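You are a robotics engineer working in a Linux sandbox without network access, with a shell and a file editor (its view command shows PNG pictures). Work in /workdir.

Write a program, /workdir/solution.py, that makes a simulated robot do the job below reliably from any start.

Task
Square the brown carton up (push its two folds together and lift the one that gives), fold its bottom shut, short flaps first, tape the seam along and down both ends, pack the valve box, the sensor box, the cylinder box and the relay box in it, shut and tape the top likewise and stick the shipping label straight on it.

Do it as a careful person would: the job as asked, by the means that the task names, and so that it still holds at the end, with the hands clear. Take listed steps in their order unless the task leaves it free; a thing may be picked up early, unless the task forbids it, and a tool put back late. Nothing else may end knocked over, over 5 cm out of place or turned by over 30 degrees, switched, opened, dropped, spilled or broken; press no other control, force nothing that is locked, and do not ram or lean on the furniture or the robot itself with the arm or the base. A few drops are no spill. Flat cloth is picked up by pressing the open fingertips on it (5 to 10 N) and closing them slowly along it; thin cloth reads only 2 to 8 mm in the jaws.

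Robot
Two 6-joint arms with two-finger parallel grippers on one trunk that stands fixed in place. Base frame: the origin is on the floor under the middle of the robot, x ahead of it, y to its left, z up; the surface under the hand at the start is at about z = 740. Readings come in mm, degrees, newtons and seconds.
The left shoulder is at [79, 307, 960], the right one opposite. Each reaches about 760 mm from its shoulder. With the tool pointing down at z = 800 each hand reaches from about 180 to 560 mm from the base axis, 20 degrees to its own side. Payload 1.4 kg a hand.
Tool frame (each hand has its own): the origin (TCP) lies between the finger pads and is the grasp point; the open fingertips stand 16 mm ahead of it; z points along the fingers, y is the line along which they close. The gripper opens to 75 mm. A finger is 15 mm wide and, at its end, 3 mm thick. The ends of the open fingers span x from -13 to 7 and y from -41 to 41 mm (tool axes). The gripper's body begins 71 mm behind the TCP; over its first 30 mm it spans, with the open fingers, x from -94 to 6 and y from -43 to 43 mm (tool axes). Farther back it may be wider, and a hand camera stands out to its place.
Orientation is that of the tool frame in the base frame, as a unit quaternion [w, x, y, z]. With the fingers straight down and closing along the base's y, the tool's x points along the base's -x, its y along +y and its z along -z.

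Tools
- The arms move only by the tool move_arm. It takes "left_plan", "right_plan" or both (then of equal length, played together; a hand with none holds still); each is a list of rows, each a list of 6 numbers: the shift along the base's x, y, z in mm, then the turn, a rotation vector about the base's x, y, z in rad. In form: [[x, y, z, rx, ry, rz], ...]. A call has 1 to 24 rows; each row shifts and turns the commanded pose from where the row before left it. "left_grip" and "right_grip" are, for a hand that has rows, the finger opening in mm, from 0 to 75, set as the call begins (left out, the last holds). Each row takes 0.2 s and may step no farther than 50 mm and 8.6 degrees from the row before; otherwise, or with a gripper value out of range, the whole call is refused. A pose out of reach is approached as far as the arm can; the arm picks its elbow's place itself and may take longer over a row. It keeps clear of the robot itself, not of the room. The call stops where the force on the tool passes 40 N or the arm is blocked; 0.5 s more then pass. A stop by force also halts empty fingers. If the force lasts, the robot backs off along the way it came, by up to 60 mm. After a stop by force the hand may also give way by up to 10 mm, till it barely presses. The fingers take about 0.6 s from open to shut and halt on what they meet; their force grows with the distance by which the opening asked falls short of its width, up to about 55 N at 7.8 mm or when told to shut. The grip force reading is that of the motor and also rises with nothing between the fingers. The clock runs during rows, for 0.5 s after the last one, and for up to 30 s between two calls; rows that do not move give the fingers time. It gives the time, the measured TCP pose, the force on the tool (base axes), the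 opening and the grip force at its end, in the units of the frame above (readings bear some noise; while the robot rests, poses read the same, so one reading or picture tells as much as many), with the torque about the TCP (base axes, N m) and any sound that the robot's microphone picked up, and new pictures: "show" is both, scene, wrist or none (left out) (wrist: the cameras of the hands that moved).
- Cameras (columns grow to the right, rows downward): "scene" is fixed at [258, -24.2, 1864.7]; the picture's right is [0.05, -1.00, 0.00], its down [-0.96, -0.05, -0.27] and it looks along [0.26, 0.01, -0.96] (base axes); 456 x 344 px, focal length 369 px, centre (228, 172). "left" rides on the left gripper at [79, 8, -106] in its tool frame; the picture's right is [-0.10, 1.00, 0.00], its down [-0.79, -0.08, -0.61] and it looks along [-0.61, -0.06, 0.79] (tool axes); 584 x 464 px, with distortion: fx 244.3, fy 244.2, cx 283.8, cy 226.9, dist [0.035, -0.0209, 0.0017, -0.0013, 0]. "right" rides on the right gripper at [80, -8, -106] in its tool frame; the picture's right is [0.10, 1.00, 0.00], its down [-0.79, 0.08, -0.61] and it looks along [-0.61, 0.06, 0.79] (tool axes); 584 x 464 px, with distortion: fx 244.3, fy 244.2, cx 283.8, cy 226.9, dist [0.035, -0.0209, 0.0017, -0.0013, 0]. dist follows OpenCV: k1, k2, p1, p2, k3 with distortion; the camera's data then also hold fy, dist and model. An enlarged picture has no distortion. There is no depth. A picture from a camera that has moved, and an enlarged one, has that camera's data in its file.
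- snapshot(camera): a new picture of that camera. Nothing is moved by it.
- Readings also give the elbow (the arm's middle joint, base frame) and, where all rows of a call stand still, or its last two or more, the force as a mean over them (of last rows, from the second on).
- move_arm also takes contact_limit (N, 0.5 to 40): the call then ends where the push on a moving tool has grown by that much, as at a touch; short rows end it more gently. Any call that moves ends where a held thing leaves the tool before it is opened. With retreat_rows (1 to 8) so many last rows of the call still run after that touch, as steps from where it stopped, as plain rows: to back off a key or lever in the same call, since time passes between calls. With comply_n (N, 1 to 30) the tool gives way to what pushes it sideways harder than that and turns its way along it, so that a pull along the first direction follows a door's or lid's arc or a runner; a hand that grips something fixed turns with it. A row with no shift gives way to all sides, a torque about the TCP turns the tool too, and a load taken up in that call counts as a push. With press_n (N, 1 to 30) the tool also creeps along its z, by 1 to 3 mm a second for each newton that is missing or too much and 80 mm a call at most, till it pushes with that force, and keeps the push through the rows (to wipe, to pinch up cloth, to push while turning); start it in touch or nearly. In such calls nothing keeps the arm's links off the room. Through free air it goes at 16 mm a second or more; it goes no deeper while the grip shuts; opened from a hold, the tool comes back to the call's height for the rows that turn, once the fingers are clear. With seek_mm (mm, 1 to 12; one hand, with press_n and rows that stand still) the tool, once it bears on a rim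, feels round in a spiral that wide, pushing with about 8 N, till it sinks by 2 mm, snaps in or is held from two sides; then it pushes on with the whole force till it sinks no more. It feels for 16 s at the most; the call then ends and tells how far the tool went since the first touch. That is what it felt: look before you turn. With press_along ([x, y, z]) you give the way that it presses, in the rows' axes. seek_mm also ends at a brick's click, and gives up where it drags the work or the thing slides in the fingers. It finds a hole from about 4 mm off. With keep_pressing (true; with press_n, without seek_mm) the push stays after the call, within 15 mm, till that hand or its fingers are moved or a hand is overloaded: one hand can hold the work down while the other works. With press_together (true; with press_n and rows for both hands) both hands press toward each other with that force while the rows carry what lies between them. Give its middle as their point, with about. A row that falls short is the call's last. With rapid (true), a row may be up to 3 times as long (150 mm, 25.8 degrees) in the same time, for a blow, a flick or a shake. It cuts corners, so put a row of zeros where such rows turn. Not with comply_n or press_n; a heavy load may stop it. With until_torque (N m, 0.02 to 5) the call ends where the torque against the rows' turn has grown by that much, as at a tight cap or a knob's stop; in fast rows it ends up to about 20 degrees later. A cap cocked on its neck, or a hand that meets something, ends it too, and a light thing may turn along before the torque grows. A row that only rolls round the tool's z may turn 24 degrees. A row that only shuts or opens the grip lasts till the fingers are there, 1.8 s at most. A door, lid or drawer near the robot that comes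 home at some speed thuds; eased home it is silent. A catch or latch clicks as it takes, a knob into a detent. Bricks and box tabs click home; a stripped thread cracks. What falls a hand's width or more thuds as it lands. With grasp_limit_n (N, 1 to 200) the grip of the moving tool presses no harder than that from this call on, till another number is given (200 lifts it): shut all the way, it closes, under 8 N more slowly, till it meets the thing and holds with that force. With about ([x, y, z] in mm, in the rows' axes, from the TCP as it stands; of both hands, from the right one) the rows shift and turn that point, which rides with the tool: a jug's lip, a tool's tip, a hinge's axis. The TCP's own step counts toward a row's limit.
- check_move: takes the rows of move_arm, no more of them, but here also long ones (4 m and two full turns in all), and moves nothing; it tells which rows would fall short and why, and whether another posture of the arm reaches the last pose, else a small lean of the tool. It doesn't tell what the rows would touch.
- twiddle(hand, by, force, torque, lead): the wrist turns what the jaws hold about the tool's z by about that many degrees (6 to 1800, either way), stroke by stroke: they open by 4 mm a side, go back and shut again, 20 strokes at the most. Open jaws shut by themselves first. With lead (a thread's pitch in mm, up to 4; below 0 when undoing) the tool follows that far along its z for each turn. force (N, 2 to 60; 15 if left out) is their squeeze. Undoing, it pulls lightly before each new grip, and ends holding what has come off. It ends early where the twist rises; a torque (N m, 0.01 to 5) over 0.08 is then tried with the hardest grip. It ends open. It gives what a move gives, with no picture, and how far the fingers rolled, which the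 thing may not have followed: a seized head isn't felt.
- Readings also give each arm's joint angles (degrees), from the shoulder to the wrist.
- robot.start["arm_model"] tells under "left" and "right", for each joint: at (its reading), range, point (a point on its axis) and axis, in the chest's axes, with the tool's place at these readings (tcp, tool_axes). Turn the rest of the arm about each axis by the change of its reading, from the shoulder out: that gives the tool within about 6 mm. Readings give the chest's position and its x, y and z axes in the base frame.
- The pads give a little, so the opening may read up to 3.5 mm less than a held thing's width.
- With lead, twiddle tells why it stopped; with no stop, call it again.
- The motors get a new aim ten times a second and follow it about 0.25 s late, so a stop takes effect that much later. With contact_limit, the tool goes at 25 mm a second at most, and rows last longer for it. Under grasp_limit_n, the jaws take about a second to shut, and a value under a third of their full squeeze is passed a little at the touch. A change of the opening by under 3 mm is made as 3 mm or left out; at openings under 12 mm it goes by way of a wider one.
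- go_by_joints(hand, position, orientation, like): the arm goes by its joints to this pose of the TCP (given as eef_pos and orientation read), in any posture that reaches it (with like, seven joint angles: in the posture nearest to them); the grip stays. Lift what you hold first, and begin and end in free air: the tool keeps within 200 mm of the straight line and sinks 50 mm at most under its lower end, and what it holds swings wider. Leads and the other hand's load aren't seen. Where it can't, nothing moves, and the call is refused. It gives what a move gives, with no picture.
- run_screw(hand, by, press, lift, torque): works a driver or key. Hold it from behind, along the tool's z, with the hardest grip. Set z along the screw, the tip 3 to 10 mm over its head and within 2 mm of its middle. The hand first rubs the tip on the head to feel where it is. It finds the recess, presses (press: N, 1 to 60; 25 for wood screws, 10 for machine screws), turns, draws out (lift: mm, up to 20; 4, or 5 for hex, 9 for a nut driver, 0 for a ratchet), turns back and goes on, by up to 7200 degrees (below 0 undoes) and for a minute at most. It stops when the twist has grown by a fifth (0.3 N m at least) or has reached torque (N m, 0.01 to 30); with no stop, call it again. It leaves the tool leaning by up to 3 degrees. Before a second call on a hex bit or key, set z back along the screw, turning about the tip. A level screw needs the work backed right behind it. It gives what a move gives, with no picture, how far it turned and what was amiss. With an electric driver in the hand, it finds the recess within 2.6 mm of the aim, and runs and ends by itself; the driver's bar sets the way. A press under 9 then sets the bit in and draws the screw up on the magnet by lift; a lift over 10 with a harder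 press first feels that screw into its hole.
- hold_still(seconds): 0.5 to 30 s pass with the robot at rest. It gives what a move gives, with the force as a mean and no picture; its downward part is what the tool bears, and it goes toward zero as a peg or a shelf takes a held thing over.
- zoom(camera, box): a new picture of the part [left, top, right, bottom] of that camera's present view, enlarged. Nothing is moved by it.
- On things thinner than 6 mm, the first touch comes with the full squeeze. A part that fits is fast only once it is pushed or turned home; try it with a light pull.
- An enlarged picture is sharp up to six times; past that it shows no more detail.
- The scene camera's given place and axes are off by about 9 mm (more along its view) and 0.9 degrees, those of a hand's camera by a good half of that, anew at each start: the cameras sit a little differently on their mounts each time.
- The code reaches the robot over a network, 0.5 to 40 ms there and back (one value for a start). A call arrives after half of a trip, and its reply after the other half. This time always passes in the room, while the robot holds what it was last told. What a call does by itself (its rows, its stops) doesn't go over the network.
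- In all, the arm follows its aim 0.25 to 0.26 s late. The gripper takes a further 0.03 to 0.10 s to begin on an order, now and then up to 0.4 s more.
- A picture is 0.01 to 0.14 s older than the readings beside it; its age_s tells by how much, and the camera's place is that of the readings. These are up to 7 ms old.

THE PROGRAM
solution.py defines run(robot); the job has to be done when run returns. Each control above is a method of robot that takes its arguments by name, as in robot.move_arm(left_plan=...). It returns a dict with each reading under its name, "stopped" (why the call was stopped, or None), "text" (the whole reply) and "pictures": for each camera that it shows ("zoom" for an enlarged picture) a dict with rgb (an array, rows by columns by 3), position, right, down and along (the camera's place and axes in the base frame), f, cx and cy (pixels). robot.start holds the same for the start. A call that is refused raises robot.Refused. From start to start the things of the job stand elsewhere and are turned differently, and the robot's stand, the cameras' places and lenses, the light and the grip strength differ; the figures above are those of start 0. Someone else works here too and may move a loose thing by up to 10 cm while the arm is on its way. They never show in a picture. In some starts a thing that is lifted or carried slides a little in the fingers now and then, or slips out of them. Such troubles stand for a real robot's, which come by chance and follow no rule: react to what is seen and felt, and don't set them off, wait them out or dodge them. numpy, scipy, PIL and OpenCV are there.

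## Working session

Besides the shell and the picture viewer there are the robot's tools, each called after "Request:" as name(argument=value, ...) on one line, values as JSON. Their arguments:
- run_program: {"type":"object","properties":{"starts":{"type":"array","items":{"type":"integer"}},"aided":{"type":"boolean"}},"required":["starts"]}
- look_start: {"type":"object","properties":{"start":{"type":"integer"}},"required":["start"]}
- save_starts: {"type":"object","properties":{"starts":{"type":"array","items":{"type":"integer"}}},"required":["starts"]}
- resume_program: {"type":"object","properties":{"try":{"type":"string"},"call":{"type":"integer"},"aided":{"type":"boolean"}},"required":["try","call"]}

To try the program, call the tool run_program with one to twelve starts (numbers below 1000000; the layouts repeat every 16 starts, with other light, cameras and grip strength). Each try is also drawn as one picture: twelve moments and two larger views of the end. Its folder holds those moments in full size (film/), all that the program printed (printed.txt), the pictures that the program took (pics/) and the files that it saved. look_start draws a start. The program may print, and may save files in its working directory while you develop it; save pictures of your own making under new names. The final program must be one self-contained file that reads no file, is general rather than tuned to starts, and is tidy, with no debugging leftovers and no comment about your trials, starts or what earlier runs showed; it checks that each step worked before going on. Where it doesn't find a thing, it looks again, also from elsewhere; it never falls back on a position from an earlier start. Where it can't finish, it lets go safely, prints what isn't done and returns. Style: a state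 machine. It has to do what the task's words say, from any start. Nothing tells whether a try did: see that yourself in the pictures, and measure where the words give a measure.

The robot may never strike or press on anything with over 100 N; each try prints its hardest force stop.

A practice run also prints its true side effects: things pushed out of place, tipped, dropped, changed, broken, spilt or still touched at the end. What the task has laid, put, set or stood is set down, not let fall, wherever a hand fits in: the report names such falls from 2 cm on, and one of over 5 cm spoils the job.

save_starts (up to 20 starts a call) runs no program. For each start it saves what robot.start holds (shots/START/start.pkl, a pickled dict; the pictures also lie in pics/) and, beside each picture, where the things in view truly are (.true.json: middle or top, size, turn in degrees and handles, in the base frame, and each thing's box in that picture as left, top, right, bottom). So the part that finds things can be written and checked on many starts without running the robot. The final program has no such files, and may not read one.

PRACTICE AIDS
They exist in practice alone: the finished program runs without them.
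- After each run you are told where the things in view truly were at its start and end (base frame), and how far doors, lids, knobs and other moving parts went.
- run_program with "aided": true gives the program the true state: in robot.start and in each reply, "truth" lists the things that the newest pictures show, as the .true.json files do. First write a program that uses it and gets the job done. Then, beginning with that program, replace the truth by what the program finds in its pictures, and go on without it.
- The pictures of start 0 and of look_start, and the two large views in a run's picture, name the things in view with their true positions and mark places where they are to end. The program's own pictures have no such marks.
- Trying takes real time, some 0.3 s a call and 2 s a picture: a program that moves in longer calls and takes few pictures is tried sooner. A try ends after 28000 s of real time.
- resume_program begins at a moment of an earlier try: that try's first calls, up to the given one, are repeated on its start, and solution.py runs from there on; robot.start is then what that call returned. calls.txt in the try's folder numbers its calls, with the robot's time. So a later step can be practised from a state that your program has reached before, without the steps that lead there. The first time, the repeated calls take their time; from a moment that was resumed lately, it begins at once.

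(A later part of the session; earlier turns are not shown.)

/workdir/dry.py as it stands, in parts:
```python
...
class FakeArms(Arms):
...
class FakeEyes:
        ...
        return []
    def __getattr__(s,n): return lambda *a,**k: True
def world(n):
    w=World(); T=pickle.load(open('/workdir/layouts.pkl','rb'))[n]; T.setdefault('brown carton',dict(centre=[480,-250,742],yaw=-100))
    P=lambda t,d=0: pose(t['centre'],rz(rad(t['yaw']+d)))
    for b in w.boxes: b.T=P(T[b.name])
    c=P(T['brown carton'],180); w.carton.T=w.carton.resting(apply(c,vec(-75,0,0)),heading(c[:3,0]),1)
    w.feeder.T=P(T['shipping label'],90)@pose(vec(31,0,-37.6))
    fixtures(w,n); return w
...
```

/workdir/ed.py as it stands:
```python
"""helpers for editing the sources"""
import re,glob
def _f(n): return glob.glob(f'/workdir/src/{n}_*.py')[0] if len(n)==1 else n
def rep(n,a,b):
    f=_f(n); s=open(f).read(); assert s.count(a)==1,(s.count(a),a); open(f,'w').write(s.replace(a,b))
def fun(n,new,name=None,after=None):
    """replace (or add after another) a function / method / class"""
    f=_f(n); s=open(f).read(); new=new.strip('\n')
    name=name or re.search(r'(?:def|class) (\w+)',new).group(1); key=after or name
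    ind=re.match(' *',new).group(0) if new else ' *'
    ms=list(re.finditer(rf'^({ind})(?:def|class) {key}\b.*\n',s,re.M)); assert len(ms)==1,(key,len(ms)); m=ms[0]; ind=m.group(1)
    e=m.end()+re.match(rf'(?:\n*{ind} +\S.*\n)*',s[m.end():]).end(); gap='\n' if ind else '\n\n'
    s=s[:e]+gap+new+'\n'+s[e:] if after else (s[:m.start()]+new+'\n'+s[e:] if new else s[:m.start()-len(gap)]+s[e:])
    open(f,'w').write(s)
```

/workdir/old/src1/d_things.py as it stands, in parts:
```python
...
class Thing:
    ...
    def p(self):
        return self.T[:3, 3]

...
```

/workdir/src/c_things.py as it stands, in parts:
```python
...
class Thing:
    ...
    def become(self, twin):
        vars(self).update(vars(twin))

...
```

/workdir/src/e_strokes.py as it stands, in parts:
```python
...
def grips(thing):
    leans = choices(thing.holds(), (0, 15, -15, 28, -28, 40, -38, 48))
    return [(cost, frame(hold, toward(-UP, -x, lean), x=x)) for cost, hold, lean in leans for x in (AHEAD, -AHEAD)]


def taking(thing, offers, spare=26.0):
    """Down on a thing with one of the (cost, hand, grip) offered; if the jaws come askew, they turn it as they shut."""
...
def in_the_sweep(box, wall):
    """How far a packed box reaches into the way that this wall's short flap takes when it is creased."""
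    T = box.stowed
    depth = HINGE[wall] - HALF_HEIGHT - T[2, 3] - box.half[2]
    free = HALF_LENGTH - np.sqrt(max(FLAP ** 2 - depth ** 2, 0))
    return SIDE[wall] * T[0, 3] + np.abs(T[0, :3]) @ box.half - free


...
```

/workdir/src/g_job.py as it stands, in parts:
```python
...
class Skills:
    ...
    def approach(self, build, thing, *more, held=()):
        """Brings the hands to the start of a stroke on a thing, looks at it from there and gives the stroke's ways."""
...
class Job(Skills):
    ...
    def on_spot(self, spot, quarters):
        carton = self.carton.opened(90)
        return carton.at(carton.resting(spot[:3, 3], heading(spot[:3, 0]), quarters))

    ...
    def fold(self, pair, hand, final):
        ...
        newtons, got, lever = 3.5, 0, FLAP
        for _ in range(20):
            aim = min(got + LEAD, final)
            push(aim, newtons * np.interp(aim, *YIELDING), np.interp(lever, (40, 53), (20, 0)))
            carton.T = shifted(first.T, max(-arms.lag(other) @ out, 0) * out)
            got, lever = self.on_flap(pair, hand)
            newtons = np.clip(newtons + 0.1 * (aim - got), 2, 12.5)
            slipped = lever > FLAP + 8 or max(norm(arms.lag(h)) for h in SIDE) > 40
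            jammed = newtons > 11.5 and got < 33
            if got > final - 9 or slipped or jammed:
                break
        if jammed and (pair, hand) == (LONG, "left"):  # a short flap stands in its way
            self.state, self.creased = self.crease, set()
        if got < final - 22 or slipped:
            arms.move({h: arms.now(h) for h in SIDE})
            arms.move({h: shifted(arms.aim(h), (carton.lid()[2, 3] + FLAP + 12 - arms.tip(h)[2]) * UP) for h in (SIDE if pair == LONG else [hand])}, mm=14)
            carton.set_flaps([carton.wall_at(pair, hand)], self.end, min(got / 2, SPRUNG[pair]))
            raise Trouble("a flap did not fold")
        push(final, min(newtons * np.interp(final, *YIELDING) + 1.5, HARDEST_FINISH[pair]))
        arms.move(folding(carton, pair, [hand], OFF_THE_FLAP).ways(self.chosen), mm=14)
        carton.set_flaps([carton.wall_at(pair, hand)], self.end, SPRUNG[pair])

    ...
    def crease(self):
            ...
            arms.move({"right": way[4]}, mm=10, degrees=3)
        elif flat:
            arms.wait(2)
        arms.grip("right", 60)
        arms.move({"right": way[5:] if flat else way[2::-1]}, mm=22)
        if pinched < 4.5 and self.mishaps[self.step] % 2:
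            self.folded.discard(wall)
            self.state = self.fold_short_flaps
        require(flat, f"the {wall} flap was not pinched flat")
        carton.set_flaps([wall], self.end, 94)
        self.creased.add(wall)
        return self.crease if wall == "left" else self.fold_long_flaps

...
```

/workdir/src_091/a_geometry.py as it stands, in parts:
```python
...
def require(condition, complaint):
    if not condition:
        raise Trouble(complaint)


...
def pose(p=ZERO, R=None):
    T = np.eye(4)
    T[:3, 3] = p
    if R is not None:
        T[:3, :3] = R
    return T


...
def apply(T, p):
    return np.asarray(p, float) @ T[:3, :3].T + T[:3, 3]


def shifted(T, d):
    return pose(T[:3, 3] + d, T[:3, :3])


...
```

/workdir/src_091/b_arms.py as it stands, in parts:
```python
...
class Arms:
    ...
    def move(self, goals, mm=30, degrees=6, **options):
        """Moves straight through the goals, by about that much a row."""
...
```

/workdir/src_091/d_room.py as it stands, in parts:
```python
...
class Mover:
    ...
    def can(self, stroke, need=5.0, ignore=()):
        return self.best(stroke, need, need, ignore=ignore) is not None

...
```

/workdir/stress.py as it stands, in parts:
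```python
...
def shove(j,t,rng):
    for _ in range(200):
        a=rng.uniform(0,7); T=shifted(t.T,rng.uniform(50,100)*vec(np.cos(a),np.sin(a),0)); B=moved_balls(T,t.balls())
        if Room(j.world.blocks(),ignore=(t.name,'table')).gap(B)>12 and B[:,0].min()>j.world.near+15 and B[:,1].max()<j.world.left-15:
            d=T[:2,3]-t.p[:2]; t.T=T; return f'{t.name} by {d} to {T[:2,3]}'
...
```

```bash
cd /workdir && cat > e1.py <<'E'
from ed import *
rep('g','''        if jammed and (pair, hand) == (LONG, "left"):  # a short flap stands in its way
            self.state, self.creased = self.crease, set()
''','''        if jammed and (pair, hand) == (LONG, "left"):
            self.state = self.press_short_flaps
''')
fun('g','''
    def press_short_flaps(self):
        """A creased flap that has been lifted since jams the long ones, but only needs pushing down again."""
        for wall in SHORT:
            way = self.approach(creasing, self.carton, wall)["right"]
            self.arms.move({"right": way[1:4] + way[2::-1]}, mm=14)
        return self.fold_long_flaps
''',after='nudge')
rep('g','''        require(flat, f"the {wall} flap was not pinched flat")
''','''        if pinched > 12 and self.packed:  # a box must be in its way after all
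            box = max(self.packed, key=lambda box: in_the_sweep(box, wall))
            box.stowed = shifted(box.stowed, SIDE[wall] * max(3 - in_the_sweep(box, wall), 0) * ALONG)
        require(flat, f"the {wall} flap was not pinched flat")
''')
rep('dry.py','''    def __getattr__(s,n): return lambda *a,**k: True''','''    def __getattr__(s,n):
        if n.startswith('__'): raise AttributeError(n)
        return lambda *a,**k: True''')
E
./py e1.py; (timeout 2500 ./py stress.py 0 96 > stress.out 2>&1 &)
```

```text
(no output)
```

Request:
resume_program(try="091_start16", call=562, aided=true)

```text
start 16: the program ran to its end; ended at 945 s after 99 calls; force stops 0; side effects: none; picture: runs/093_start16/film.png
truly, at the start (base frame, mm): brown carton middle [520.0, -255.0, 742.0], turned -90.0 degrees; valve box middle [570.0, -93.0, 758.0], turned -175.0 degrees; brown carton inside top [475.0, -255.0, 818.0], turned -90.0 degrees; sensor box middle [627.0, 161.0, 754.0], turned 123.0 degrees; cylinder box middle [505.0, 33.0, 756.0], turned 67.0 degrees; relay box middle [389.0, 53.0, 757.0], turned -84.0 degrees; shipping label middle [665.0, -40.0, 815.0], turned -90.0 degrees; brown carton left bottom flap middle [435.0, -220.0, 748.0], turned to 0.0 degrees (shut 90.0, open 0.0); brown carton front bottom flap middle [431.0, -255.0, 742.0], turned to 0.0 degrees (shut 90.0, open 0.0); brown carton back bottom flap middle [431.0, -405.0, 751.0], turned to 0.0 degrees (shut 90.0, open 0.0); brown carton left wall middle [520.0, -220.0, 748.0], turned to 2.0 degrees (shut 90.0, open 0.0); brown carton back wall middle [520.0, -405.0, 751.0], turned to 178.0 degrees (shut 90.0, open 0.0); brown carton left top flap middle [605.0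, -220.0, 748.0], turned to 0.0 degrees (shut 90.0, open 0.0); brown carton front top flap middle [609.0, -255.0, 742.0], turned to 0.0 degrees (shut 90.0, open 0.0); brown carton back top flap middle [609.0, -405.0, 751.0], turned to 0.0 degrees (shut 90.0, open 0.0)
truly, at the end (base frame, mm): brown carton middle [489.0, -109.0, 792.0], turned -51.0 degrees; valve box middle [389.0, -189.0, 765.0], turned 129.0 degrees; brown carton inside top [430.0, -157.0, 748.0], turned -51.0 degrees; sensor box middle [471.0, -130.0, 759.0], turned -47.0 degrees; cylinder box middle [411.0, -141.0, 763.0], turned 130.0 degrees; relay box middle [463.0, -129.0, 790.0], turned 130.0 degrees; shipping label middle [665.0, -40.0, 815.0], turned -90.0 degrees
truly, parts that move: brown carton left bottom flap turns from 90 (shut) to 0 (open) degrees: 0 at the start, 0 to 0 on the way, 0 at the end; brown carton front bottom flap turns from 90 (shut) to 0 (open) degrees: 0 at the start, 0 to 90.1 on the way, 90 at the end; brown carton back bottom flap turns from 90 (shut) to 0 (open) degrees: 0 at the start, 0 to 90 on the way, 90 at the end; brown carton left wall turns from 90 (shut) to 0 (open) degrees: 2 at the start, 2 to 88.9 on the way, 88.9 at the end; brown carton back wall turns from 90 (shut) to 0 (open) degrees: 178 at the start, 91.1 to 178 on the way, 91.1 at the end; brown carton left top flap turns from 90 (shut) to 0 (open) degrees: 0 at the start, 0 to 99.6 on the way, 99.5 at the end; brown carton front top flap turns from 90 (shut) to 0 (open) degrees: 0 at the start, 0 to 90.8 on the way, 47.6 at the end; brown carton back top flap turns from 90 (shut) to 0 (open) degrees: 0 at the start, 0 to 90.8 on the way, 46.8 at the end
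fold_long_flaps: the arm was stopped (stopped in row 1 (left hand): the arm was blocked (hand on something outside); the commanded pose is now the measured one)
fold_long_flaps: a flap did not fold
```

```bash
cd /workdir && ./lg 093_start16 574 700 | grep -v "search\|refuted\|back_off\|park\|approach\|look" | sed 's/sq[89]. lb[0-9]* rb[0-9]* fb9. bb9.//; s/ R lag.*N\([0-9]\)/ N\1/' | cut -c1-130 | awk 'NR<=5 || (NR>=11 && NR<=22) || NR>=28'; cat stress.out
```

```text
 [574] push t856 L lag[-13 -1 -9] F[-7 -5 -5] g0.0 N8.0 got21 lever66 | (442,-159,792) y125 roll0  lt82 rt101 ft11 bt10
 [575] push t856 L lag[-11 0 -10] F[-8 -5 -6] g0.0 N9.4 got25 lever67 | (442,-160,792) y125 roll0  lt83 rt101 ft13 bt12
 [576] !move_arm: stopped in row 1 (left hand): the arm was blocked (hand on something outside); the commanded pose is now the mea
 [576] push t858 L lag[0 0 0] F[0 0 0] g0.0 N10.6 got11 lever67 | (442,-160,792) y124 roll0  lt83 rt101 ft5 bt2
!! fold_long_flaps: the arm was stopped (stopped in row 1 (left hand): the arm was blocked (hand on something outside); the comman
 [600] push t878 L lag[-8 -10 8] F[-5 -5 -3] g0.0 N6.3 got24 lever59 | (434,-156,792) y129 roll0  lt83 rt100 ft15 bt9
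 [601] push t879 L lag[-10 -10 6] F[-7 -5 -3] g0.0 N7.5 got25 lever59 | (433,-156,792) y129 roll0  lt83 rt100 ft15 bt10
 [602] push t880 L lag[-9 -10 5] F[-7 -6 -4] g0.0 N9.0 got27 lever60 | (433,-156,792) y129 roll0  lt83 rt100 ft16 bt11
 [603] push t880 L lag[-9 -10 4] F[-8 -7 -6] g0.0 N10.4 got28 lever60 | (433,-156,792) y129 roll0  lt84 rt100 ft17 bt13
 [604] fold t882 L lag[-11 -9 0] F[-2 -1 1] g0.0 R lag[6 3 4] F[2 1 -2] g0.0 | (434,-156,792) y129 roll0  lt84 rt100 ft12 bt6
 [605] fold t883 L lag[-9 -8 0] F[-1 -1 0] g0.0 R lag[-1 2 0] F[1 1 -2] g0.0 | (433,-155,792) y130 roll0  lt84 rt100 ft4
!! fold_long_flaps: a flap did not fold
 [625] press_short_flaps t904 R lag[-1 2 2] F[0 0 1] g65.8 | (433,-155,792) y130 roll0  lt100 rt100 ft4
 [630] press_short_flaps t912 R lag[2 -1 3] F[0 0 1] g65.8 | (433,-155,792) y130 roll0  lt100 rt101 ft4
== [630] fold_long_flaps t912 wall94 pics20
 [636] fold t918 L lag[1 -1 6] F[0 0 1] g0.0 R lag[1 1 2] F[1 1 -2] g0.0 
 [637] push t919 L lag[-1 -4 12] F[-3 -2 0] g0.0 N3.5 got13 lever58 | (432,-155,792) y130 roll0  lt100 rt101 ft11 bt4
 [643] push t924 L lag[0 -3 6] F[-5 -2 -5] g0.0 N8.9 got55 lever58 | (430,-157,792) y129 roll0  lt100 rt101 ft50 bt9
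 [644] push t925 L lag[0 -4 7] F[-2 -2 -6] g0.0 N9.2 got69 lever55 | (430,-157,792) y129 roll0  lt100 rt101 ft66 bt5
 [645] push t926 L lag[-1 -6 7] F[-1 -1 -6] g0.0 N9.5 got83 lever51 | (430,-157,792) y129 roll0  lt100 rt101 ft83 bt3
 [646] push t927 L lag[-9 -12 5] F[-1 -2 -8] g0.0 N9.6 got92 lever49 | (430,-157,792) y129 roll0  lt100 rt101 ft91 bt3
 [647] push t928 L lag[-4 -9 6] F[-1 -1 -8] g0.0 N9.8 got93 lever48 
 [648] fold t930 L lag[0 1 4] F[0 1 1] g0.0 R lag[4 1 2] F[0 0 1] g0.0 | (430,-158,792) y129 roll0  lt100 rt101 ft48
 [649] fold_long_flaps t932 L lag[0 0 -1] F[0 0 0] g0.0 R lag[1 1 -1] F[0 1 -1] g0.0 | (430,-158,792) y129 roll0  lt100 rt101 ft48
 [650] fold t933 R lag[0 0 1] F[0 0 1] g0.0 L lag[-1 -4 7] F[0 0 0] g0.0 | (430,-159,792) y129 roll0  lt100 rt101 ft48
 [651] push t934 N3.5 got13 lever63 | (430,-159,792) y129 roll0  lt100 rt101 ft48 bt12
 [652] push t935 N3.8 got24 lever63 | (430,-159,792) y129 roll0  lt100 rt101 ft48 bt22
 [653] push t936 N4.3 got39 lever62 | (431,-159,792) y129 roll0  lt100 rt101 ft48 bt36
 [654] push t937 N4.4 got54 lever62 | (431,-159,792) y129 roll0  lt100 rt101 ft48 bt51
 [655] push t938 N4.6 got66 lever60 | (431,-159,792) y129 roll0  lt100 rt101 ft48 bt65
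 [656] push t939 N4.9 got78 lever59 | (431,-159,792) y129 roll0  lt100 rt101 ft48 bt78
 [657] push t940 N5.4 got90 lever57 | (430,-159,792) y129 roll0  lt100 rt101 ft48 bt91
 [658] push t940 N5.7 got90 lever57 
 [659] fold t942 R lag[0 -1 0] F[0 0 0] g0.0 L lag[0 0 -2] F[0 0 -1] g0.0 | (430,-158,792) y129 roll0  lt100 rt101 ft48 bt47
== [661] fetch_gun t946 wall142 pics24
== [661] end t946 wall142 pics24
7 7 early relay box by [ 40. -46.] to [704. 102.] FAILED {'!!pack: no clear way to take the relay box'}
```

```bash
cd /workdir && cat > e1.py <<'E'
from ed import *
rep('g','''jammed = newtons > 11.5 and got < 33''','''jammed = newtons > 10 and got < 29 and self.visits[self.step] < 3''')
E
./py e1.py; grep -h "reconsider.*->\|MISSING" runs/08[4-9]_*/log.txt runs/09[01]_*/log.txt -H | grep -v "reconsider carton\|carton.*MISSING" | sed 's/  */ /g; s/runs.//; s/.log.txt//' | cut -c1-150 | head -40; sleep 420; cat stress.out
```

```text
084_start11: [3] look cpu0.7 tape gun ? MISSING 0/0;
084_start11: reconsider tape gun 0.56 (492,-546,769) y142 -> (420,-546,769) y10 
084_start11: [11] look l cpu1.2 valve box (247,-40,758) y92 MISSING err [-0.1 -0.3 0. ] [0. 0. 0.2] 0/0;
084_start4: [83] look cpu7.0 tape gun (562,-700,769) y10 err ? 128/128; valve box (638,121,758) y170 MISSING err [ 0.7 -3.9 0. ] [ 0. 0. -1.1] 0/0; se
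084_start4: [104] look cpu6.8 tape gun (562,-700,769) y10 err ? 128/128; valve box (637,121,758) y170 MISSING err [ 0.4 -3.7 0. ] [ 0. 0. -1.1] 0/0; s
084_start4: [125] look cpu7.3 tape gun (562,-700,769) y10 err ? 128/128; valve box (634,123,758) y170 MISSING err [-3.3 -1.5 0. ] [ 0. 0. -1.1] 0/0; s
084_start4: [146] look cpu8.9 tape gun (562,-700,769) y10 err ? 128/128; valve box (634,124,758) y170 err [-3.3 -1.5 0. ] [ 0. 0. -1.1] 0/0; sensor bo
084_start4: [167] look cpu8.6 tape gun (562,-700,769) y10 err ? 128/128; valve box (633,124,758) y170 MISSING err [-4.1 -1.1 0. ] [ 0. 0. -1.1] 0/0; s
084_start7: [3] look cpu0.6 tape gun ? MISSING 0/0;
084_start7: reconsider cylinder box 0.48 (497,27,756) y56 -> (456,-34,756) y56 [62.5 17. 16. ]
085_start14: reconsider valve box 0.05 (360,10,758) y0 -> (336,-70,758) y0 [42.5 22.5 18. ]
085_start6: reconsider valve box 0.52 (600,36,758) y45 -> (588,86,758) y45 [42.5 22.5 18. ]
085_start6: [465] look cpu0.9 tape gun (469,-707,769) y7 err [ 1. -5.3 0. ] [-0. 0. 0.4] 183/184; cylinder box (361,7,756) y2 err [-0.6 -4.3 -0. ] [-0
085_start6: [483] look cpu1.0 tape gun (469,-707,769) y7 err [ 1. -5.4 0. ] [-0. 0. 0.3] 183/184; cylinder box (361,7,756) y2 err [-0.7 -4.2 -0. ] [-0
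085_start6: [500] look cpu0.9 tape gun (469,-707,769) y7 err [ 1. -5.5 0. ] [-0. 0. 0.3] 183/184; cylinder box (361,7,756) y2 err [-0.6 -4.2 -0. ] [-0
085_start6: [517] look cpu1.0 tape gun (469,-707,769) y7 err [ 1. -5.5 0. ] [-0. 0. 0.3] 183/184; cylinder box (361,7,756) y2 err [-0.6 -4.3 -0. ] [-0
085_start6: [534] look cpu0.9 tape gun (469,-707,769) y7 err [ 1.1 -5.4 0. ] [-0. 0. 0.4] 181/184; cylinder box (361,6,756) y2 err [-0.6 -4.6 -0. ] [-
085_start6: [551] look cpu1.7 tape gun (469,-707,769) y7 err [ 1.1 -5.5 0. ] [-0. 0. 0.3] 183/184; cylinder box (361,7,756) y2 err [-0.7 -4.4 -0. ] [-
085_start7: [3] look cpu0.5 tape gun ? MISSING 0/0;
086_start12: reconsider cylinder box 0.38 (370,49,756) y129 -> (378,128,756) y129 [62.5 17. 16. ]
086_start13: reconsider cylinder box 0.56 (440,83,756) y8 -> (474,104,756) y8 [62.5 17. 16. ]
086_start4: [89] look cpu4.6 tape gun (561,-701,769) y10 err ? 128/128; valve box (637,120,758) y170 err [ 0.5 -5.3 -0.1] [ 0. -0. -0.7] 52/52; sensor
086_start7: [3] look cpu0.6 tape gun ? MISSING 0/0;
087_start5: reconsider valve box 0.20 (465,108,758) y30 -> (414,92,758) y30 [42.5 22.5 18. ]
087_start7: [3] look cpu0.5 tape gun ? MISSING 0/0;
087_start8: reconsider cylinder box 0.05 (460,132,756) y84 -> (522,164,756) y84 [62.5 17. 16. ]
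090_start24: reconsider relay box 0.06 (376,-10,757) y29 -> (462,-46,757) y29 [25. 20. 17.]
090_start31: reconsider relay box 0.06 (360,10,757) y0 -> (432,-10,757) y0 [25. 20. 17.]
091_start16: [389] look r cpu1.4 sensor box (388,13,754) y150 MISSING err [-5. 79.4 0. ] [0. 0. 1.] 0/0;
091_start20: reconsider sensor box 0.07 (435,-104,754) y-5 -> (444,-10,754) y-5 [40. 18. 14.]
091_start22: [7] look l cpu1.7 cylinder box (333,42,756) y42 MISSING err [ 43.3 -73.4 0. ] [ 0. 0. -6.2] 0/0;
091_start22: reconsider cylinder box 0.07 (660,26,756) y2 -> (288,122,756) y52 [62.5 17. 16. ]
091_start29: reconsider cylinder box 0.51 (385,142,756) y0 -> (444,86,756) y0 [62.5 17. 16. ]
7 7 early relay box by [ 40. -46.] to [704. 102.] FAILED {'!!pack: no clear way to take the relay box'}
```

```bash
cd /workdir && for i in $(seq 56); do grep -q " of " stress.out && break; sleep 10; done; cat stress.out
```

```text
7 7 early relay box by [ 40. -46.] to [704. 102.] FAILED {'!!pack: no clear way to take the relay box'}
95 of 96
```

```bash
cd /workdir && cat > t2.py <<'E'
from stress import *
import e_strokes
def wide(thing,offers,spare,cants):
    st=taking(thing,offers,spare); return st._replace(options=[(0,h,g,s,c) for _,h,g in offers for s in (0,12,-12,24,-24) for c in cants])
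def f(n):
    w=world(n); A=FakeArms(); A.world=w; j=Job(A,w,FakeEyes(w,A)); rng=np.random.default_rng(n); out=[]; N=0
    w.carton.become(j.on_spot(pose(vec(440,-230,740),rz(rad(112))),0))
    for b in w.boxes:
        T=b.T
        if T[1,3]<-20: continue
        for k in range(8):
            b.T=T; what=shove(j,b,rng); N+=1
            o=[(c,h,g) for h in SIDE for c,g in grips(b)]
            if not j.mover.can(taking(b,o,14),-4):
                o=[x for x in o if x[1]=='left']
                out.append(f'{n} {what} r{norm(b.p[:2]-BASE["left"][:2]):.0f} y{deg(b.yaw):.0f} board{apply(inv(w.board.T),b.p)[1]:.0f} '+' '.join(str(j.mover.can(wide(b,o,14,(c,-c)),-4)) for c in (22,32,42)))
        b.T=T
    return N,out
import multiprocessing as mp
with mp.get_context('fork').Pool(2) as p: r=p.map(f,range(16),1)
print(sum(x[0] for x in r)); print(*sum((x[1] for x in r),[]),sep='\n')
E
timeout 570 ./py t2.py
```

```text
440
6 valve box by [99.  6.] to [693.  44.] r683 y-134 board27 True True True
7 relay box by [82. -8.] to [746. 140.] r704 y91 board54 False True True
7 relay box by [91. 25.] to [755. 173.] r706 y91 board45 False True True
7 relay box by [68. 12.] to [732. 160.] r686 y91 board68 True True True
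7 relay box by [55. 12.] to [719. 160.] r674 y91 board81 True True True
12 sensor box by [ -2. -97.] to [653.  80.] r633 y-132 board62 False True True
14 valve box by [86. 18.] to [755. 130.] r715 y172 board10 False False True
```

```bash
cd /workdir && ls && cat stub.py && cat solution.py && wc -l src/*.py && cat build.py
```

```text
__pycache__
build.py
ctx
data.py
dry.out
dry.py
e1.py
ed.py
facts.py
far.py
final.py
gap.py
gunlooks.py
harness.py
held.py
lay.py
laymap.py
layouts.pkl
lg
log.txt
meet.py
meet2.py
meet3.py
meet4.py
meet5.py
mont.py
o2.txt
old
ortho.py
pics
pv.py
py
rect.py
recview.py
regress.py
replay.py
runs
shape.py
shots
show.sh
solution.py
src
src_079
src_084
src_087
src_091
src_bak_059
start0
stress.out
stress.py
stub.py
surveytest.py
t.py
t1.py
t2.py
t3.py
tapes.py
topview.py
truth.py
v
viz.py
why.py
import sys; sys.path.insert(0,'/workdir')
from harness import play
def run(robot): play(robot,mishaps=4)
import sys; sys.path.insert(0,'/workdir')
from harness import play
def run(robot): play(robot,resume=('091_start16',562),until='fetch_gun',mishaps=3)
   127 src/a_geometry.py
   229 src/b_arms.py
   320 src/c_things.py
   232 src/d_room.py
   374 src/e_strokes.py
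   453 src/f_eyes.py
   729 src/g_job.py
  2464 total
"""joins the sources into one file: build.py [name]"""
import glob,re,sys
parts=[re.sub(r'^from [a-z]_\w+ import \*\n','',open(f).read()).strip('\n') for f in sorted(glob.glob('/workdir/src/?_*.py'))]
s='\n\n\n'.join(parts)+'\n'
s=re.sub(r'^ +self\.(tally|score) = .*\n','',s,flags=re.M)
s,n=re.subn(r'    def exerted\(.*\n(?:        .*\n)+\n','',s); assert n==1
open('/workdir/'+(sys.argv[1] if len(sys.argv)>1 else 'solution.py'),'w').write(s); compile(s,'s','exec'); print(s.count('\n'),'lines')
```

```bash
cd /workdir && cat src/e_strokes.py
```

```text
from d_room import *
# ---------------------------------------------------------------- strokes
# Most are given in a work frame: x along the carton to its left end, y toward the robot, z up.

ALONG, NEAR = AHEAD, LEFTWARD
END = HALF_LENGTH + BOARD
FLOOR = 2.5 * BOARD - 2 * HALF_HEIGHT
SHUT = {"left": 0, "right": 0}


def choices(*axes):
    """Every mix of the axes' values, led by a cost that grows with the place of each value in its axis."""
    return [(3.0 * sum(k for k, _ in mix), *(value for _, value in mix)) for mix in itertools.product(*map(enumerate, axes))]


def in_step(moments):
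    return {hand: [moment[hand] for moment in moments] for hand in moments[0]}


def piece(ways, first, last=None):
    return {hand: way[first:last] for hand, way in ways.items()}


def pointing(lean, azimuth):
    """The direction that leans from straight down toward that azimuth."""
    return toward(-UP, toward(ALONG, NEAR, azimuth), lean)


def touching(p, into, z, x, newtons=0.0):
    """The shut fingertips pressing at p on a face."""
    R = frame(ZERO, z, x)[:3, :3]
    bulge = 8.5 * abs(R[:, 0] @ into) + 3 * abs(R[:, 1] @ into)
    return Push(pose(p - bulge * into, R) @ pose(vec(1.5, 0, 0) - TIP), newtons * into)


def looking(hand, T):
    return Stroke("look from elsewhere", T, choices(), lambda: {hand: [pose()]}, {hand: 75})


# ---- taking, setting down and dragging; a grip is the tool's pose in the thing's frame

def grips(thing):
    leans = choices(thing.holds(), (0, 15, -15, 28, -28, 40, -38, 48))
    return [(cost, frame(hold, toward(-UP, -x, lean), x=x)) for cost, hold, lean in leans for x in (AHEAD, -AHEAD)]


def taking(thing, offers, spare=26.0):
    """Down on a thing with one of the (cost, hand, grip) offered; if the jaws come askew, they turn it as they shut."""
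    def make(hand, grip, skew, cant):
        T = turned(grip, rad(vec(cant, 0, skew)), grip[:3, 3])
        return {hand: [shifted(T, 45 * UP - 20 * T[:3, 2]), shifted(T, 25 * UP), T, shifted(T, 45 * UP)]}
    options = [(cost + 0.5 * abs(skew) + 1.5 * abs(cant), hand, grip, skew, cant)
               for cost, hand, grip in offers for skew in (0, 8, -8, 16, -16, 24, -24) for cant in (0, 12, -12)]
    return Stroke(f"take the {thing.name}", thing.T, options, make, dict.fromkeys(SIDE, min(thing.width + spare, 75)), touch=(thing.name, "table"))


def setting_down(thing, hand, grip, spots):
    def make(spot):
        return {hand: [shifted(spot @ grip, 45 * UP), shifted(spot @ grip, -2 * UP), shifted(spot @ grip, 55 * UP)]}
    return Stroke(f"set the {thing.name} down", pose(), spots, make, {hand: thing.width + 18}, ("table",), (thing.name,))


def dragging(tool, moves, newtons, drag):
    """Fingers that come down, press, and take along through these moves what lies under them."""
    way = [move @ tool for move in moves]
    pulls = [drag * level(b[:3, 3] - a[:3, 3] + 1e-3) for a, b in zip([tool] + way, way)]
    return ([shifted(tool, 35 * UP), tool, Push(tool, -newtons * UP)] + [Push(T, pull - newtons * UP) for T, pull in zip(way, pulls)]
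            + [Push(way[-1], -newtons * UP), way[-1], shifted(way[-1], 45 * UP)])


def sliding(carton, goal):
    """Two fingers can turn the flat carton only while it moves, so they go in loops where the straight way is too short."""
    loops = max(round((8 * deg(norm(turn_between(carton.T, goal))) - norm(goal[:3, 3] - carton.p)) / 100 + 0.3), 0)
    moves = [shifted(blend(carton.T, goal, t), bool(loops) * 17 * min(1, 6 * (1 - t)) * toward(AHEAD, LEFTWARD, 360 * loops * t)) @ inv(carton.T)
             for t in fractions(4 + 8 * loops)]

    def make(hand, offset, lean, azimuth):
        x = toward(AHEAD, LEFTWARD, azimuth)
        return {hand: dragging(touching(apply(carton.T, vec(offset, 6, 0)), -UP, toward(-UP, -x, lean), x).pose, moves, 8, 4)}
    options = [(*o, azimuth) for o in choices(("right", "left"), (0, 40), (0, 15, -15, 28)) for azimuth in range(0, 360, 30)]
    return Stroke("slide the flat carton", pose(), options, make, dict.fromkeys(SIDE, 75), touch=("carton", "table"))


# ---- squaring up, standing and turning the carton

BESIDE, OVERBENT = 14.0, 134.0
AT_GOAL, LETTING_BACK = -7, -4  # the moments of squaring with which its last two parts begin


def on_fold(hand, p, lean, away, force=ZERO):
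    """The foremost corner of the shut fingertips at p, facing the other hand."""
    inward = -SIDE[hand] * ALONG
    corner = vec(7, -3 * SIDE[hand], 16)
    T = frame(p, rx(-rad(away)) @ toward(-UP, inward, lean), x=rx(-rad(away)) @ (NEAR + 0.2 * inward))
    return Push(T @ pose(-corner), force, corner)


def squaring(carton, goal):
    """Down beside the folds, against them and round to square; then along to the goal and far past square, since it springs back.

    Until the right wall is steep, a fingertip would slide down it, so the side of the finger bears on its upper edge.
    """
    drift = inv(carton.fold()) @ goal

    def make(left_lean, left_away, right_lean, right_away):
        def moment(degrees, newtons, out=0.0, up=0.0):
            lifted = np.interp(degrees, (70, 95), (0, 1))
            leans = np.interp(degrees, (95, 130), (left_lean, 62)), np.interp(degrees, (10, 82, 112, 135, 160), (0, right_lean, 45, 45, 20))
            left = vec(15 * lifted * np.tan(rad(degrees - 90)), 0, BOARD + 15 * lifted)
            edge = vec(-2 * HALF_LENGTH - BOARD * np.sin(rad(degrees)), 0, BOARD) + 2 * HALF_WIDTH * toward(-ALONG, UP, degrees)
            right = edge + np.interp(degrees, (16, 70), (4, 14)) * toward(-UP, ALONG, min(leans[1], 90 - degrees))
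            force = newtons * unit(left - right)
            down = 5 * (1 - lifted) if newtons else 0
            return {"left": on_fold("left", left + vec(out, 0, up), leans[0], left_away, vec(-force[0], 0, -down)),
                    "right": on_fold("right", right + vec(-out, 0, up), leans[1], right_away, force)}
        first = max(carton.squareness, 2)
        arc = [m for m in ((3, 23), (6, 28), (10, 26), (16, 18), (25, 11), (40, 6), (58, 4), (70, 4), (82, 4), (95, 4)) if m[0] > first]
        here = in_step([moment(*m) for m in ((first, 0, BESIDE, 30), (first, 0, BESIDE), (first, 4), *arc)])
        there = in_step([moment(*m) for m in ((100, 4), (116, 4), (OVERBENT, 6), (116, 1), (100, 0), (90, 0, 20), (90, 0, 35, 30))])
        return {h: here[h] + placed(drift, there[h]) for h in SIDE}
    options = choices((38, 28), (12, 26, 38), (4, 12), (8, 22))
    return Stroke("square the carton", carton.fold(), options, make, SHUT, ("table",), ("carton",))


def standing(carton, spot):
    """The left hand pinches the uppermost bottom flap and stands the carton on its top flaps."""
    def make(dip, skew, along):
        a = carton.angles[0]
        edge = HALF_WIDTH * vec(-np.cos(a), np.sin(a), 0) + vec(along, BOARD + 1, 18 - HINGE["back"] - FLAP)
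        pinch = frame(edge, toward(UP, -AHEAD, skew), x=AHEAD + UP)
        dipped = turned(pinch, rad(dip) * AHEAD, edge)
        flight = carton.flight(spot)[1:]
        return {"left": [carton.T @ shifted(dipped, -50 * rx(rad(dip)) @ UP), carton.T @ dipped,
                         *(T @ pinch for T in flight), flight[-1] @ shifted(pinch, -30 * UP - 35 * pinch[:3, 2])]}
    options = choices((5, 0, 10, 15), (45, 55, 35, 62), (15, 35))
    return Stroke("stand the carton up", pose(), options, make, {"left": 44}, ignore=("carton",))


def carrying(carton, spot, roll):
    """Both hands press on the end walls and take the carton to the spot, rolling it on by that many quarters."""
    middle = pose(carton.p, rz(carton.yaw))
    moves = [T @ inv(carton.T) @ middle for T in carton.flight(spot, roll)]

    def way(hand, near, lean, slope):
        inward = -SIDE[hand] * ALONG
        corner = vec(-11 if hand == "left" else 7, 0, 16)
        T = frame(near * NEAR - END * inward, toward(inward, toward(-NEAR, -UP, slope), lean), x=-SIDE[hand] * inward) @ pose(-corner)
        off, press = shifted(T, -24 * inward), Push(T, 7 * inward, corner)
        spin = np.linspace(0, rad(36) * roll * (hand == "right"), len(moves))
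        frames = [move @ pose(R=rx(-angle)) for move, angle in zip(moves, spin)]
        return placed(middle, [off, T, press]) + [placed(W, [press])[0] for W in frames] + placed(frames[-1], [T, off])

    def make(near, *aims):
        return {"left": way("left", near, *aims[:2]), "right": way("right", near, *aims[2:])}
    options = choices((0,) if roll else (0, 25, 45), (28, 35, 39), (45, 60, 30), (52, 60, 68, 75), (30, 15, 45))
    return Stroke("carry the carton", pose(), options, make, {"left": 50, "right": 0}, ignore=("carton",))


# ---- flaps

LEAD = 16.0  # by how many degrees the finger's goal runs ahead of the flap; steps are (that angle, the push)
YIELDING = (48, 60, 85), (1, 0.85, 0.72)  # a crease resists less once it has broken
HARDEST_FINISH = {SHORT: 6.5, LONG: 9.0}  # past shut, a push on a short flap draws the carton off the hand that backs it
TO_THE_FLAP = [(-22, 0), (-3, 0)]
FOLDING = [(30, 6), (60, 6), (90, 6)]
OFF_THE_FLAP = [(80, 0), (55, 0), (35, 0), (22, 0, 22)]


def hinge_of(pair, hand):
    """The middle of the hinge on that hand's side, and the way out from there."""
    out, half = (SIDE[hand] * ALONG, HALF_LENGTH) if pair == SHORT else (-SIDE[hand] * NEAR, HALF_WIDTH)
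    return (half + BOARD / 2) * out + (HINGE[pair[0]] - HALF_HEIGHT) * UP, out


def folding(carton, pair, hands, steps=TO_THE_FLAP + FOLDING + OFF_THE_FLAP):
    """These hands fold the flaps on their sides in turn, while the other hand backs the carton: as high as it can, lest that tip."""
    def make(left_lean, azimuth, right_lean, turn):
        def aims(degrees):
            if pair == LONG:
                return {"left": (pointing(left_lean, azimuth), ALONG), "right": (pointing(right_lean, -70), toward(ALONG, NEAR, turn))}
            steeper = 0.14 * max(degrees, 0)
            return {"left": (pointing(left_lean - steeper, azimuth), -toward(ALONG, NEAR, azimuth)),
                    "right": (pointing(right_lean - steeper, 0) - turn * NEAR, NEAR)}

        def on_card(hand, degrees, lever, away=0.0):
            hinge, out = hinge_of(pair, hand)
            face = toward(out, UP, degrees)
            slant = -22 * ALONG * ((pair, hand) == (LONG, "left"))  # this finger lies along the card, and touches behind its tip
            return touching(hinge + slant + lever * toward(UP, -out, degrees) + (BOARD / 2 + away) * face, -face, *aims(degrees)[hand]).pose

        def moment(hand, degrees, newtons, clear=0.0):
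            other, out, high = OTHER[hand], hinge_of(pair, hand)[1], (pair, hand) == (LONG, "left")
            force = -newtons * toward(out, UP, degrees - (np.interp(degrees, (46, 60, 85), (11, 5, 6)) if high else 6))
            back = (min(degrees, newtons), 40) if high else (0, -12, max(-3 - degrees, clear))
            return {hand: Push(on_card(hand, degrees, np.interp(degrees, (30, 80), (65, 56)) + clear), force),
                    other: Push(on_card(other, *back), max(force @ (0.3 * UP - out), 0) * out)}
        return in_step([moment(hand, *step) for hand in hands for step in steps])
    options = (choices((55, 62, 48), (180, 190, 170), (45, 37, 31), (0.5, 0.35, 0.7, 0.9)) if pair == SHORT
               else choices((52, 44), (171, 160, 178, 150), (40, 48, 32), (110, 130, 90)))
    folded = tuple(f"carton {carton.wall_at(pair, hand)}" for hand in hands)
    others = [("card", T, half) for name, T, half in carton.blocks() if not name.startswith(folded)]
    return Stroke("fold the flaps", carton.lid(), options, make, SHUT, ("card",), ("carton",), blocks=others)


def creasing(carton, wall, goal=None):
    """Down over a folded short flap and its wall with open jaws, out to the wall, along with the carton to its goal and up again."""
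    drift = pose() if goal is None else inv(carton.lid()) @ goal.lid()

    def make(lean, across):
        way = [fingertips(vec(s * SIDE[wall], across, z), pointing(lean, -90), x=NEAR) for s, z in ((100, 48), (100, 0), (103, -42), (109, -42))]
        return {"right": way + placed(drift, [*way[:0:-1], shifted(way[0], -12 * UP)])}
    return Stroke("crease a short flap", carton.lid(), choices((0, 8, 16), (32, 24)), make, {"right": 66}, ignore=("carton",))


def holding_shut(carton):
    """The left hand's open fingers shut both long flaps and hold them."""
    def make(lean):
        return {"left": [Push(touching(vec(62, 0, z), -UP, pointing(lean, 180), ALONG).pose, force)
                         for z, force in ((72, ZERO), (32, -6 * UP), (0, vec(-3.5, 0, -15.5)))]}
    return Stroke("hold the flaps shut", carton.lid(), choices((45, 53, 37)), make, {"left": 60}, ignore=("carton",))


# ---- tape: moments are (along, height, the handle's slope, push along, push up) of the roller's axis

BY_WALL = END + ROLLER_RADIUS
UP_AND_OVER = [(-BY_WALL - 25, -58, 95), (-BY_WALL, -58, 95, 5, 0), (-BY_WALL, -14, 95, 5, 0), (-BY_WALL, 2, 93, 2.5, 1), (-END - 6, 26, 90),
               (-END + 17, 26, 90), (-END + 17, ROLLER_RADIUS, 90, 0.5, -2), (-END + 20, ROLLER_RADIUS, 90, 0.5, -7)]
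TO_THE_MIDDLE = [(along, ROLLER_RADIUS, slope, 0, -7) for along, slope in ((-70, 88), (-42, 86), (-18, 85))]
LEAN_FORWARD = [(along, ROLLER_RADIUS, 36, 0, -7) for along in (0, 25)]
ON_TO_THE_END = [(along, ROLLER_RADIUS, 36, 0, -7) for along in (32, 60, 88, 103)]
OVER_THE_EDGE = [(END - 6, ROLLER_RADIUS, 36), (BY_WALL, 13, 36), (BY_WALL + 7, 8, 36), (BY_WALL + 7, -5, 36)]
DOWN_THE_END = [(BY_WALL, -8, 36, -3, -1), (BY_WALL, -12, 36, -6, -1), (BY_WALL, -66, 36, -6, 0)]
CUT = [(BY_WALL, -65, 58, -4.5, 0)]
AWAY = [(BY_WALL + 10, -63, 58), (BY_WALL + 45, -50, 55)]
OFF = [(BY_WALL + 70, 45, 50)]
GUN_SHAPE = Gun().balls()


def taping_grips(gun):
    return [(cost, "right", frame(gun.holds()[0], toward(-UP, AHEAD, lean), x=AHEAD)) for cost, lean in choices((15, 25))]


def taping(carton, grasp, moments):
    """The roller along the seam; grasp is the gun in the tool frame."""
    def gun_at(s, z, slope, along=0.0, up=0.0):
        gun = frame(vec(s, 0, z), NEAR, x=-toward(ALONG, UP, slope)) @ pose(-ROLLER)
        return Push(gun @ inv(grasp), vec(along, 0, up), apply(grasp, ROLLER))

    def make():
        return {"right": [gun_at(*moment) for moment in moments]}
    return Stroke("tape the seam", carton.lid(), choices(), make, {}, ignore=("carton", "tape gun"), load=moved_balls(grasp, GUN_SHAPE))


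def steadying(carton, grasp):
    """The left hand bears on the far flap while the gun goes down the end."""
    def make(along, lean, azimuth, roll):
        z = pointing(lean, azimuth)
        tool = touching(vec(along, -56, 0), -UP, z, rot(rad(roll) * z) @ UP).pose
        return {"left": [shifted(tool, 30 * UP), tool, Push(tool, vec(2.5, 0, -14.3))]}
    options = choices((58, 72, 44), (62, 50, 70), (130, 140), (30, 45, 10))
    gun = taping(carton, grasp, ON_TO_THE_END + OVER_THE_EDGE + DOWN_THE_END + CUT + AWAY).swept()
    return Stroke("steady the carton", carton.lid(), options, make, {"left": 30}, ignore=("carton",), rest=(gun,))


def viewing_end(carton, hand):
    """This hand hangs beside the end wall on its side, with its camera facing that wall."""
    def make(lean, near, turn, height):
        return {hand: [frame(vec(SIDE[hand] * (END + 80), near, height), pointing(lean, -90), x=toward(SIDE[hand] * ALONG, NEAR, turn))]}
    return Stroke("look at an end", carton.lid(), choices((20, 0, 35), (60, 20, 100), (38, 55, 20), (-15, 15)), make, {hand: 75})


# ---- packing

class Berth(NamedTuple):
    """Where a box goes in the lid's frame: it comes down at the first place across and is slid through the others."""
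    along: float
    across: tuple
    floor: float = FLOOR


# The hand cannot reach the floor by the near wall, so the sensor box shoves the valve box there.
BERTHS = {"valve box": Berth(0, (12, 19)), "sensor box": Berth(0, (-42, 9, -48)),
          "cylinder box": Berth(-15, (2,)), "relay box": Berth(0, (-40, -47), FLOOR + BOXES["sensor box"][3])}
HAND_FITS = -6.0  # where the TCP lies along the carton when the hand and its camera are midway between the short flaps


def packing_grips(box):
    grip = frame(box.hold(HAND_FITS - BERTHS[box.name].along), -UP, x=AHEAD)
    return [(0, "right", pose(R=rz(turn)) @ grip) for turn in (0, np.pi)]


def reaching_in(across):
    """The way to point at that place on the floor, with the palm clear of the far wall and the wrist of the far flap."""
    return pointing(np.interp(across, (-48, -20, 19), (15, 8, 5)), -90)


def packing(carton, box):
    berth, depth = BERTHS[box.name], box.hold(0)[2] - 4  # the hand sags as it takes a box
    along = np.clip(berth.along - box.grasp[0, 3], HAND_FITS - 4, HAND_FITS + 4)

    def at(across, lift):
        z = reaching_in(across)
        return frame(vec(along, across, berth.floor + box.half[2] - box.half[1] * z[1] + lift), z, x=ALONG) @ pose(-depth * UP)

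    def make(lean):
        over, inside = (frame(vec(along, across, z), pointing(lean + 4, -90), x=ALONG) for across, z in ((0, FLAP + 45), (berth.across[0] / 2, 10)))
        down = at(berth.across[-1], 1)
        return {"right": [over, inside, at(berth.across[0], 38), *(at(across, 8) for across in berth.across), down, down @ pose(-35 * UP), inside, over]}
    return Stroke(f"pack the {box.name}", carton.lid(), choices((0, 8)), make, {}, ignore=("carton", "table", *BOXES))


def in_the_sweep(box, wall):
    """How far a packed box reaches into the way that this wall's short flap takes when it is creased."""
    T = box.stowed
    depth = HINGE[wall] - HALF_HEIGHT - T[2, 3] - box.half[2]
    free = HALF_LENGTH - np.sqrt(max(FLAP ** 2 - depth ** 2, 0))
    return SIDE[wall] * T[0, 3] + np.abs(T[0, :3]) @ box.half - free


def nudging(carton, box, distance):
    """Shut fingers reach in between the short flaps, drag a packed box along and come out without lifting a flap by its edge."""
    T = box.stowed

    def make():
        tool = fingertips(vec(4 - distance / 2, T[1, 3], T[2, 3] + box.half[2]), pointing(T[1, 3] / 4, 90), x=ALONG)
        way = dragging(tool, [pose(t * distance * ALONG) for t in (0.2, 1)], 6, 3.2)
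        clear, back = pose((tool[2, 3] - FLAP) * UP), -0.6 * max(distance, 0) * ALONG
        return {"right": [way[0] @ clear, *way[:-1], shifted(way[-2], back + 16 * UP), shifted(way[-1], back) @ clear]}
    return Stroke(f"shift the {box.name}", carton.lid(), choices(), make, {"right": 0}, ignore=("carton",))


# ---- label

LABEL_PLACE = pose(vec(0, 41, 0), rz(np.pi))
LABEL_PINCH = vec(15 - LABEL[0], 0, 0)


def label_grip(dip, skew, roll):
    return frame(LABEL_PINCH, toward(toward(AHEAD, LEFTWARD, skew), -UP, dip), y=roll * UP) @ pose(vec(3, 0, 0) - TIP)


def peeling(feeder, carton):
    """Jaws over and under the label's free end, then up and away; the last pose only shows that it can be laid."""
    label = feeder.T @ feeder.offered()

    def make(dip, skew, roll):
        T = label_grip(dip, skew, roll)
        back = -level(T[:3, 2])
        laid = inv(label) @ carton.lid() @ LABEL_PLACE @ shifted(T, 30 * UP)
        return {"left": [shifted(T, 42 * back), T, shifted(T, 5 * back + 15 * UP), shifted(T, 25 * back + 70 * UP), laid]}
    options = choices((15, 20, 10, 25), (0, -15, -30, 15, -45, 30, -55), (1, -1))
    return Stroke("peel the label", label, options, make, {"left": 30}, touch=("feeder",))


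def dab(along, height, aim, newtons=0):
    lean, azimuth, roll = aim
    return touching(vec(along, LABEL_PLACE[1, 3], height), -UP, pointing(lean, azimuth), toward(ALONG, NEAR, roll), newtons)


def labelling(carton, label):
    """The left hand lays the label, the right one presses its far end and the left slides out."""
    droop = Rotation.align_vectors([UP], [label.T[:3, 2]])[0].as_rotvec()
    laid = LABEL_PLACE @ inv(turned(label.T, droop, apply(label.T, LABEL_PINCH))) @ label.T @ inv(label.grasp)

    def make(*aim):
        left = [shifted(laid, vec(s, 0, z)) for s, z in ((-3, 55), (-3, 30), (0, 7), (0, 7), (0, 7), (30, 9))]
        return {"left": left, "right": [dab(s, z, aim) for s, z in ((-115, 45), (-100, 40), (-32, 25), (-32, 0))] + [dab(-32, 0, aim, 7)] * 2}
    return Stroke("lay the label", carton.lid(), choices((25, 35, 15), (-60, -30, -90), (135, 90, 180)), make, {"right": 0}, ignore=("carton",))


def dabbing(carton, aim):
    """The right hand's way from there, pressing the rest of the label down."""
    dabs = [dab(s, z, aim, newtons) for s in (-5, 20, 42) for z, newtons in ((15, 0), (0, 0), (0, 7), (15, 0))]
    return placed(carton.lid(), [dab(-32, 15, aim), *dabs, dab(30, 50, aim)])
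```

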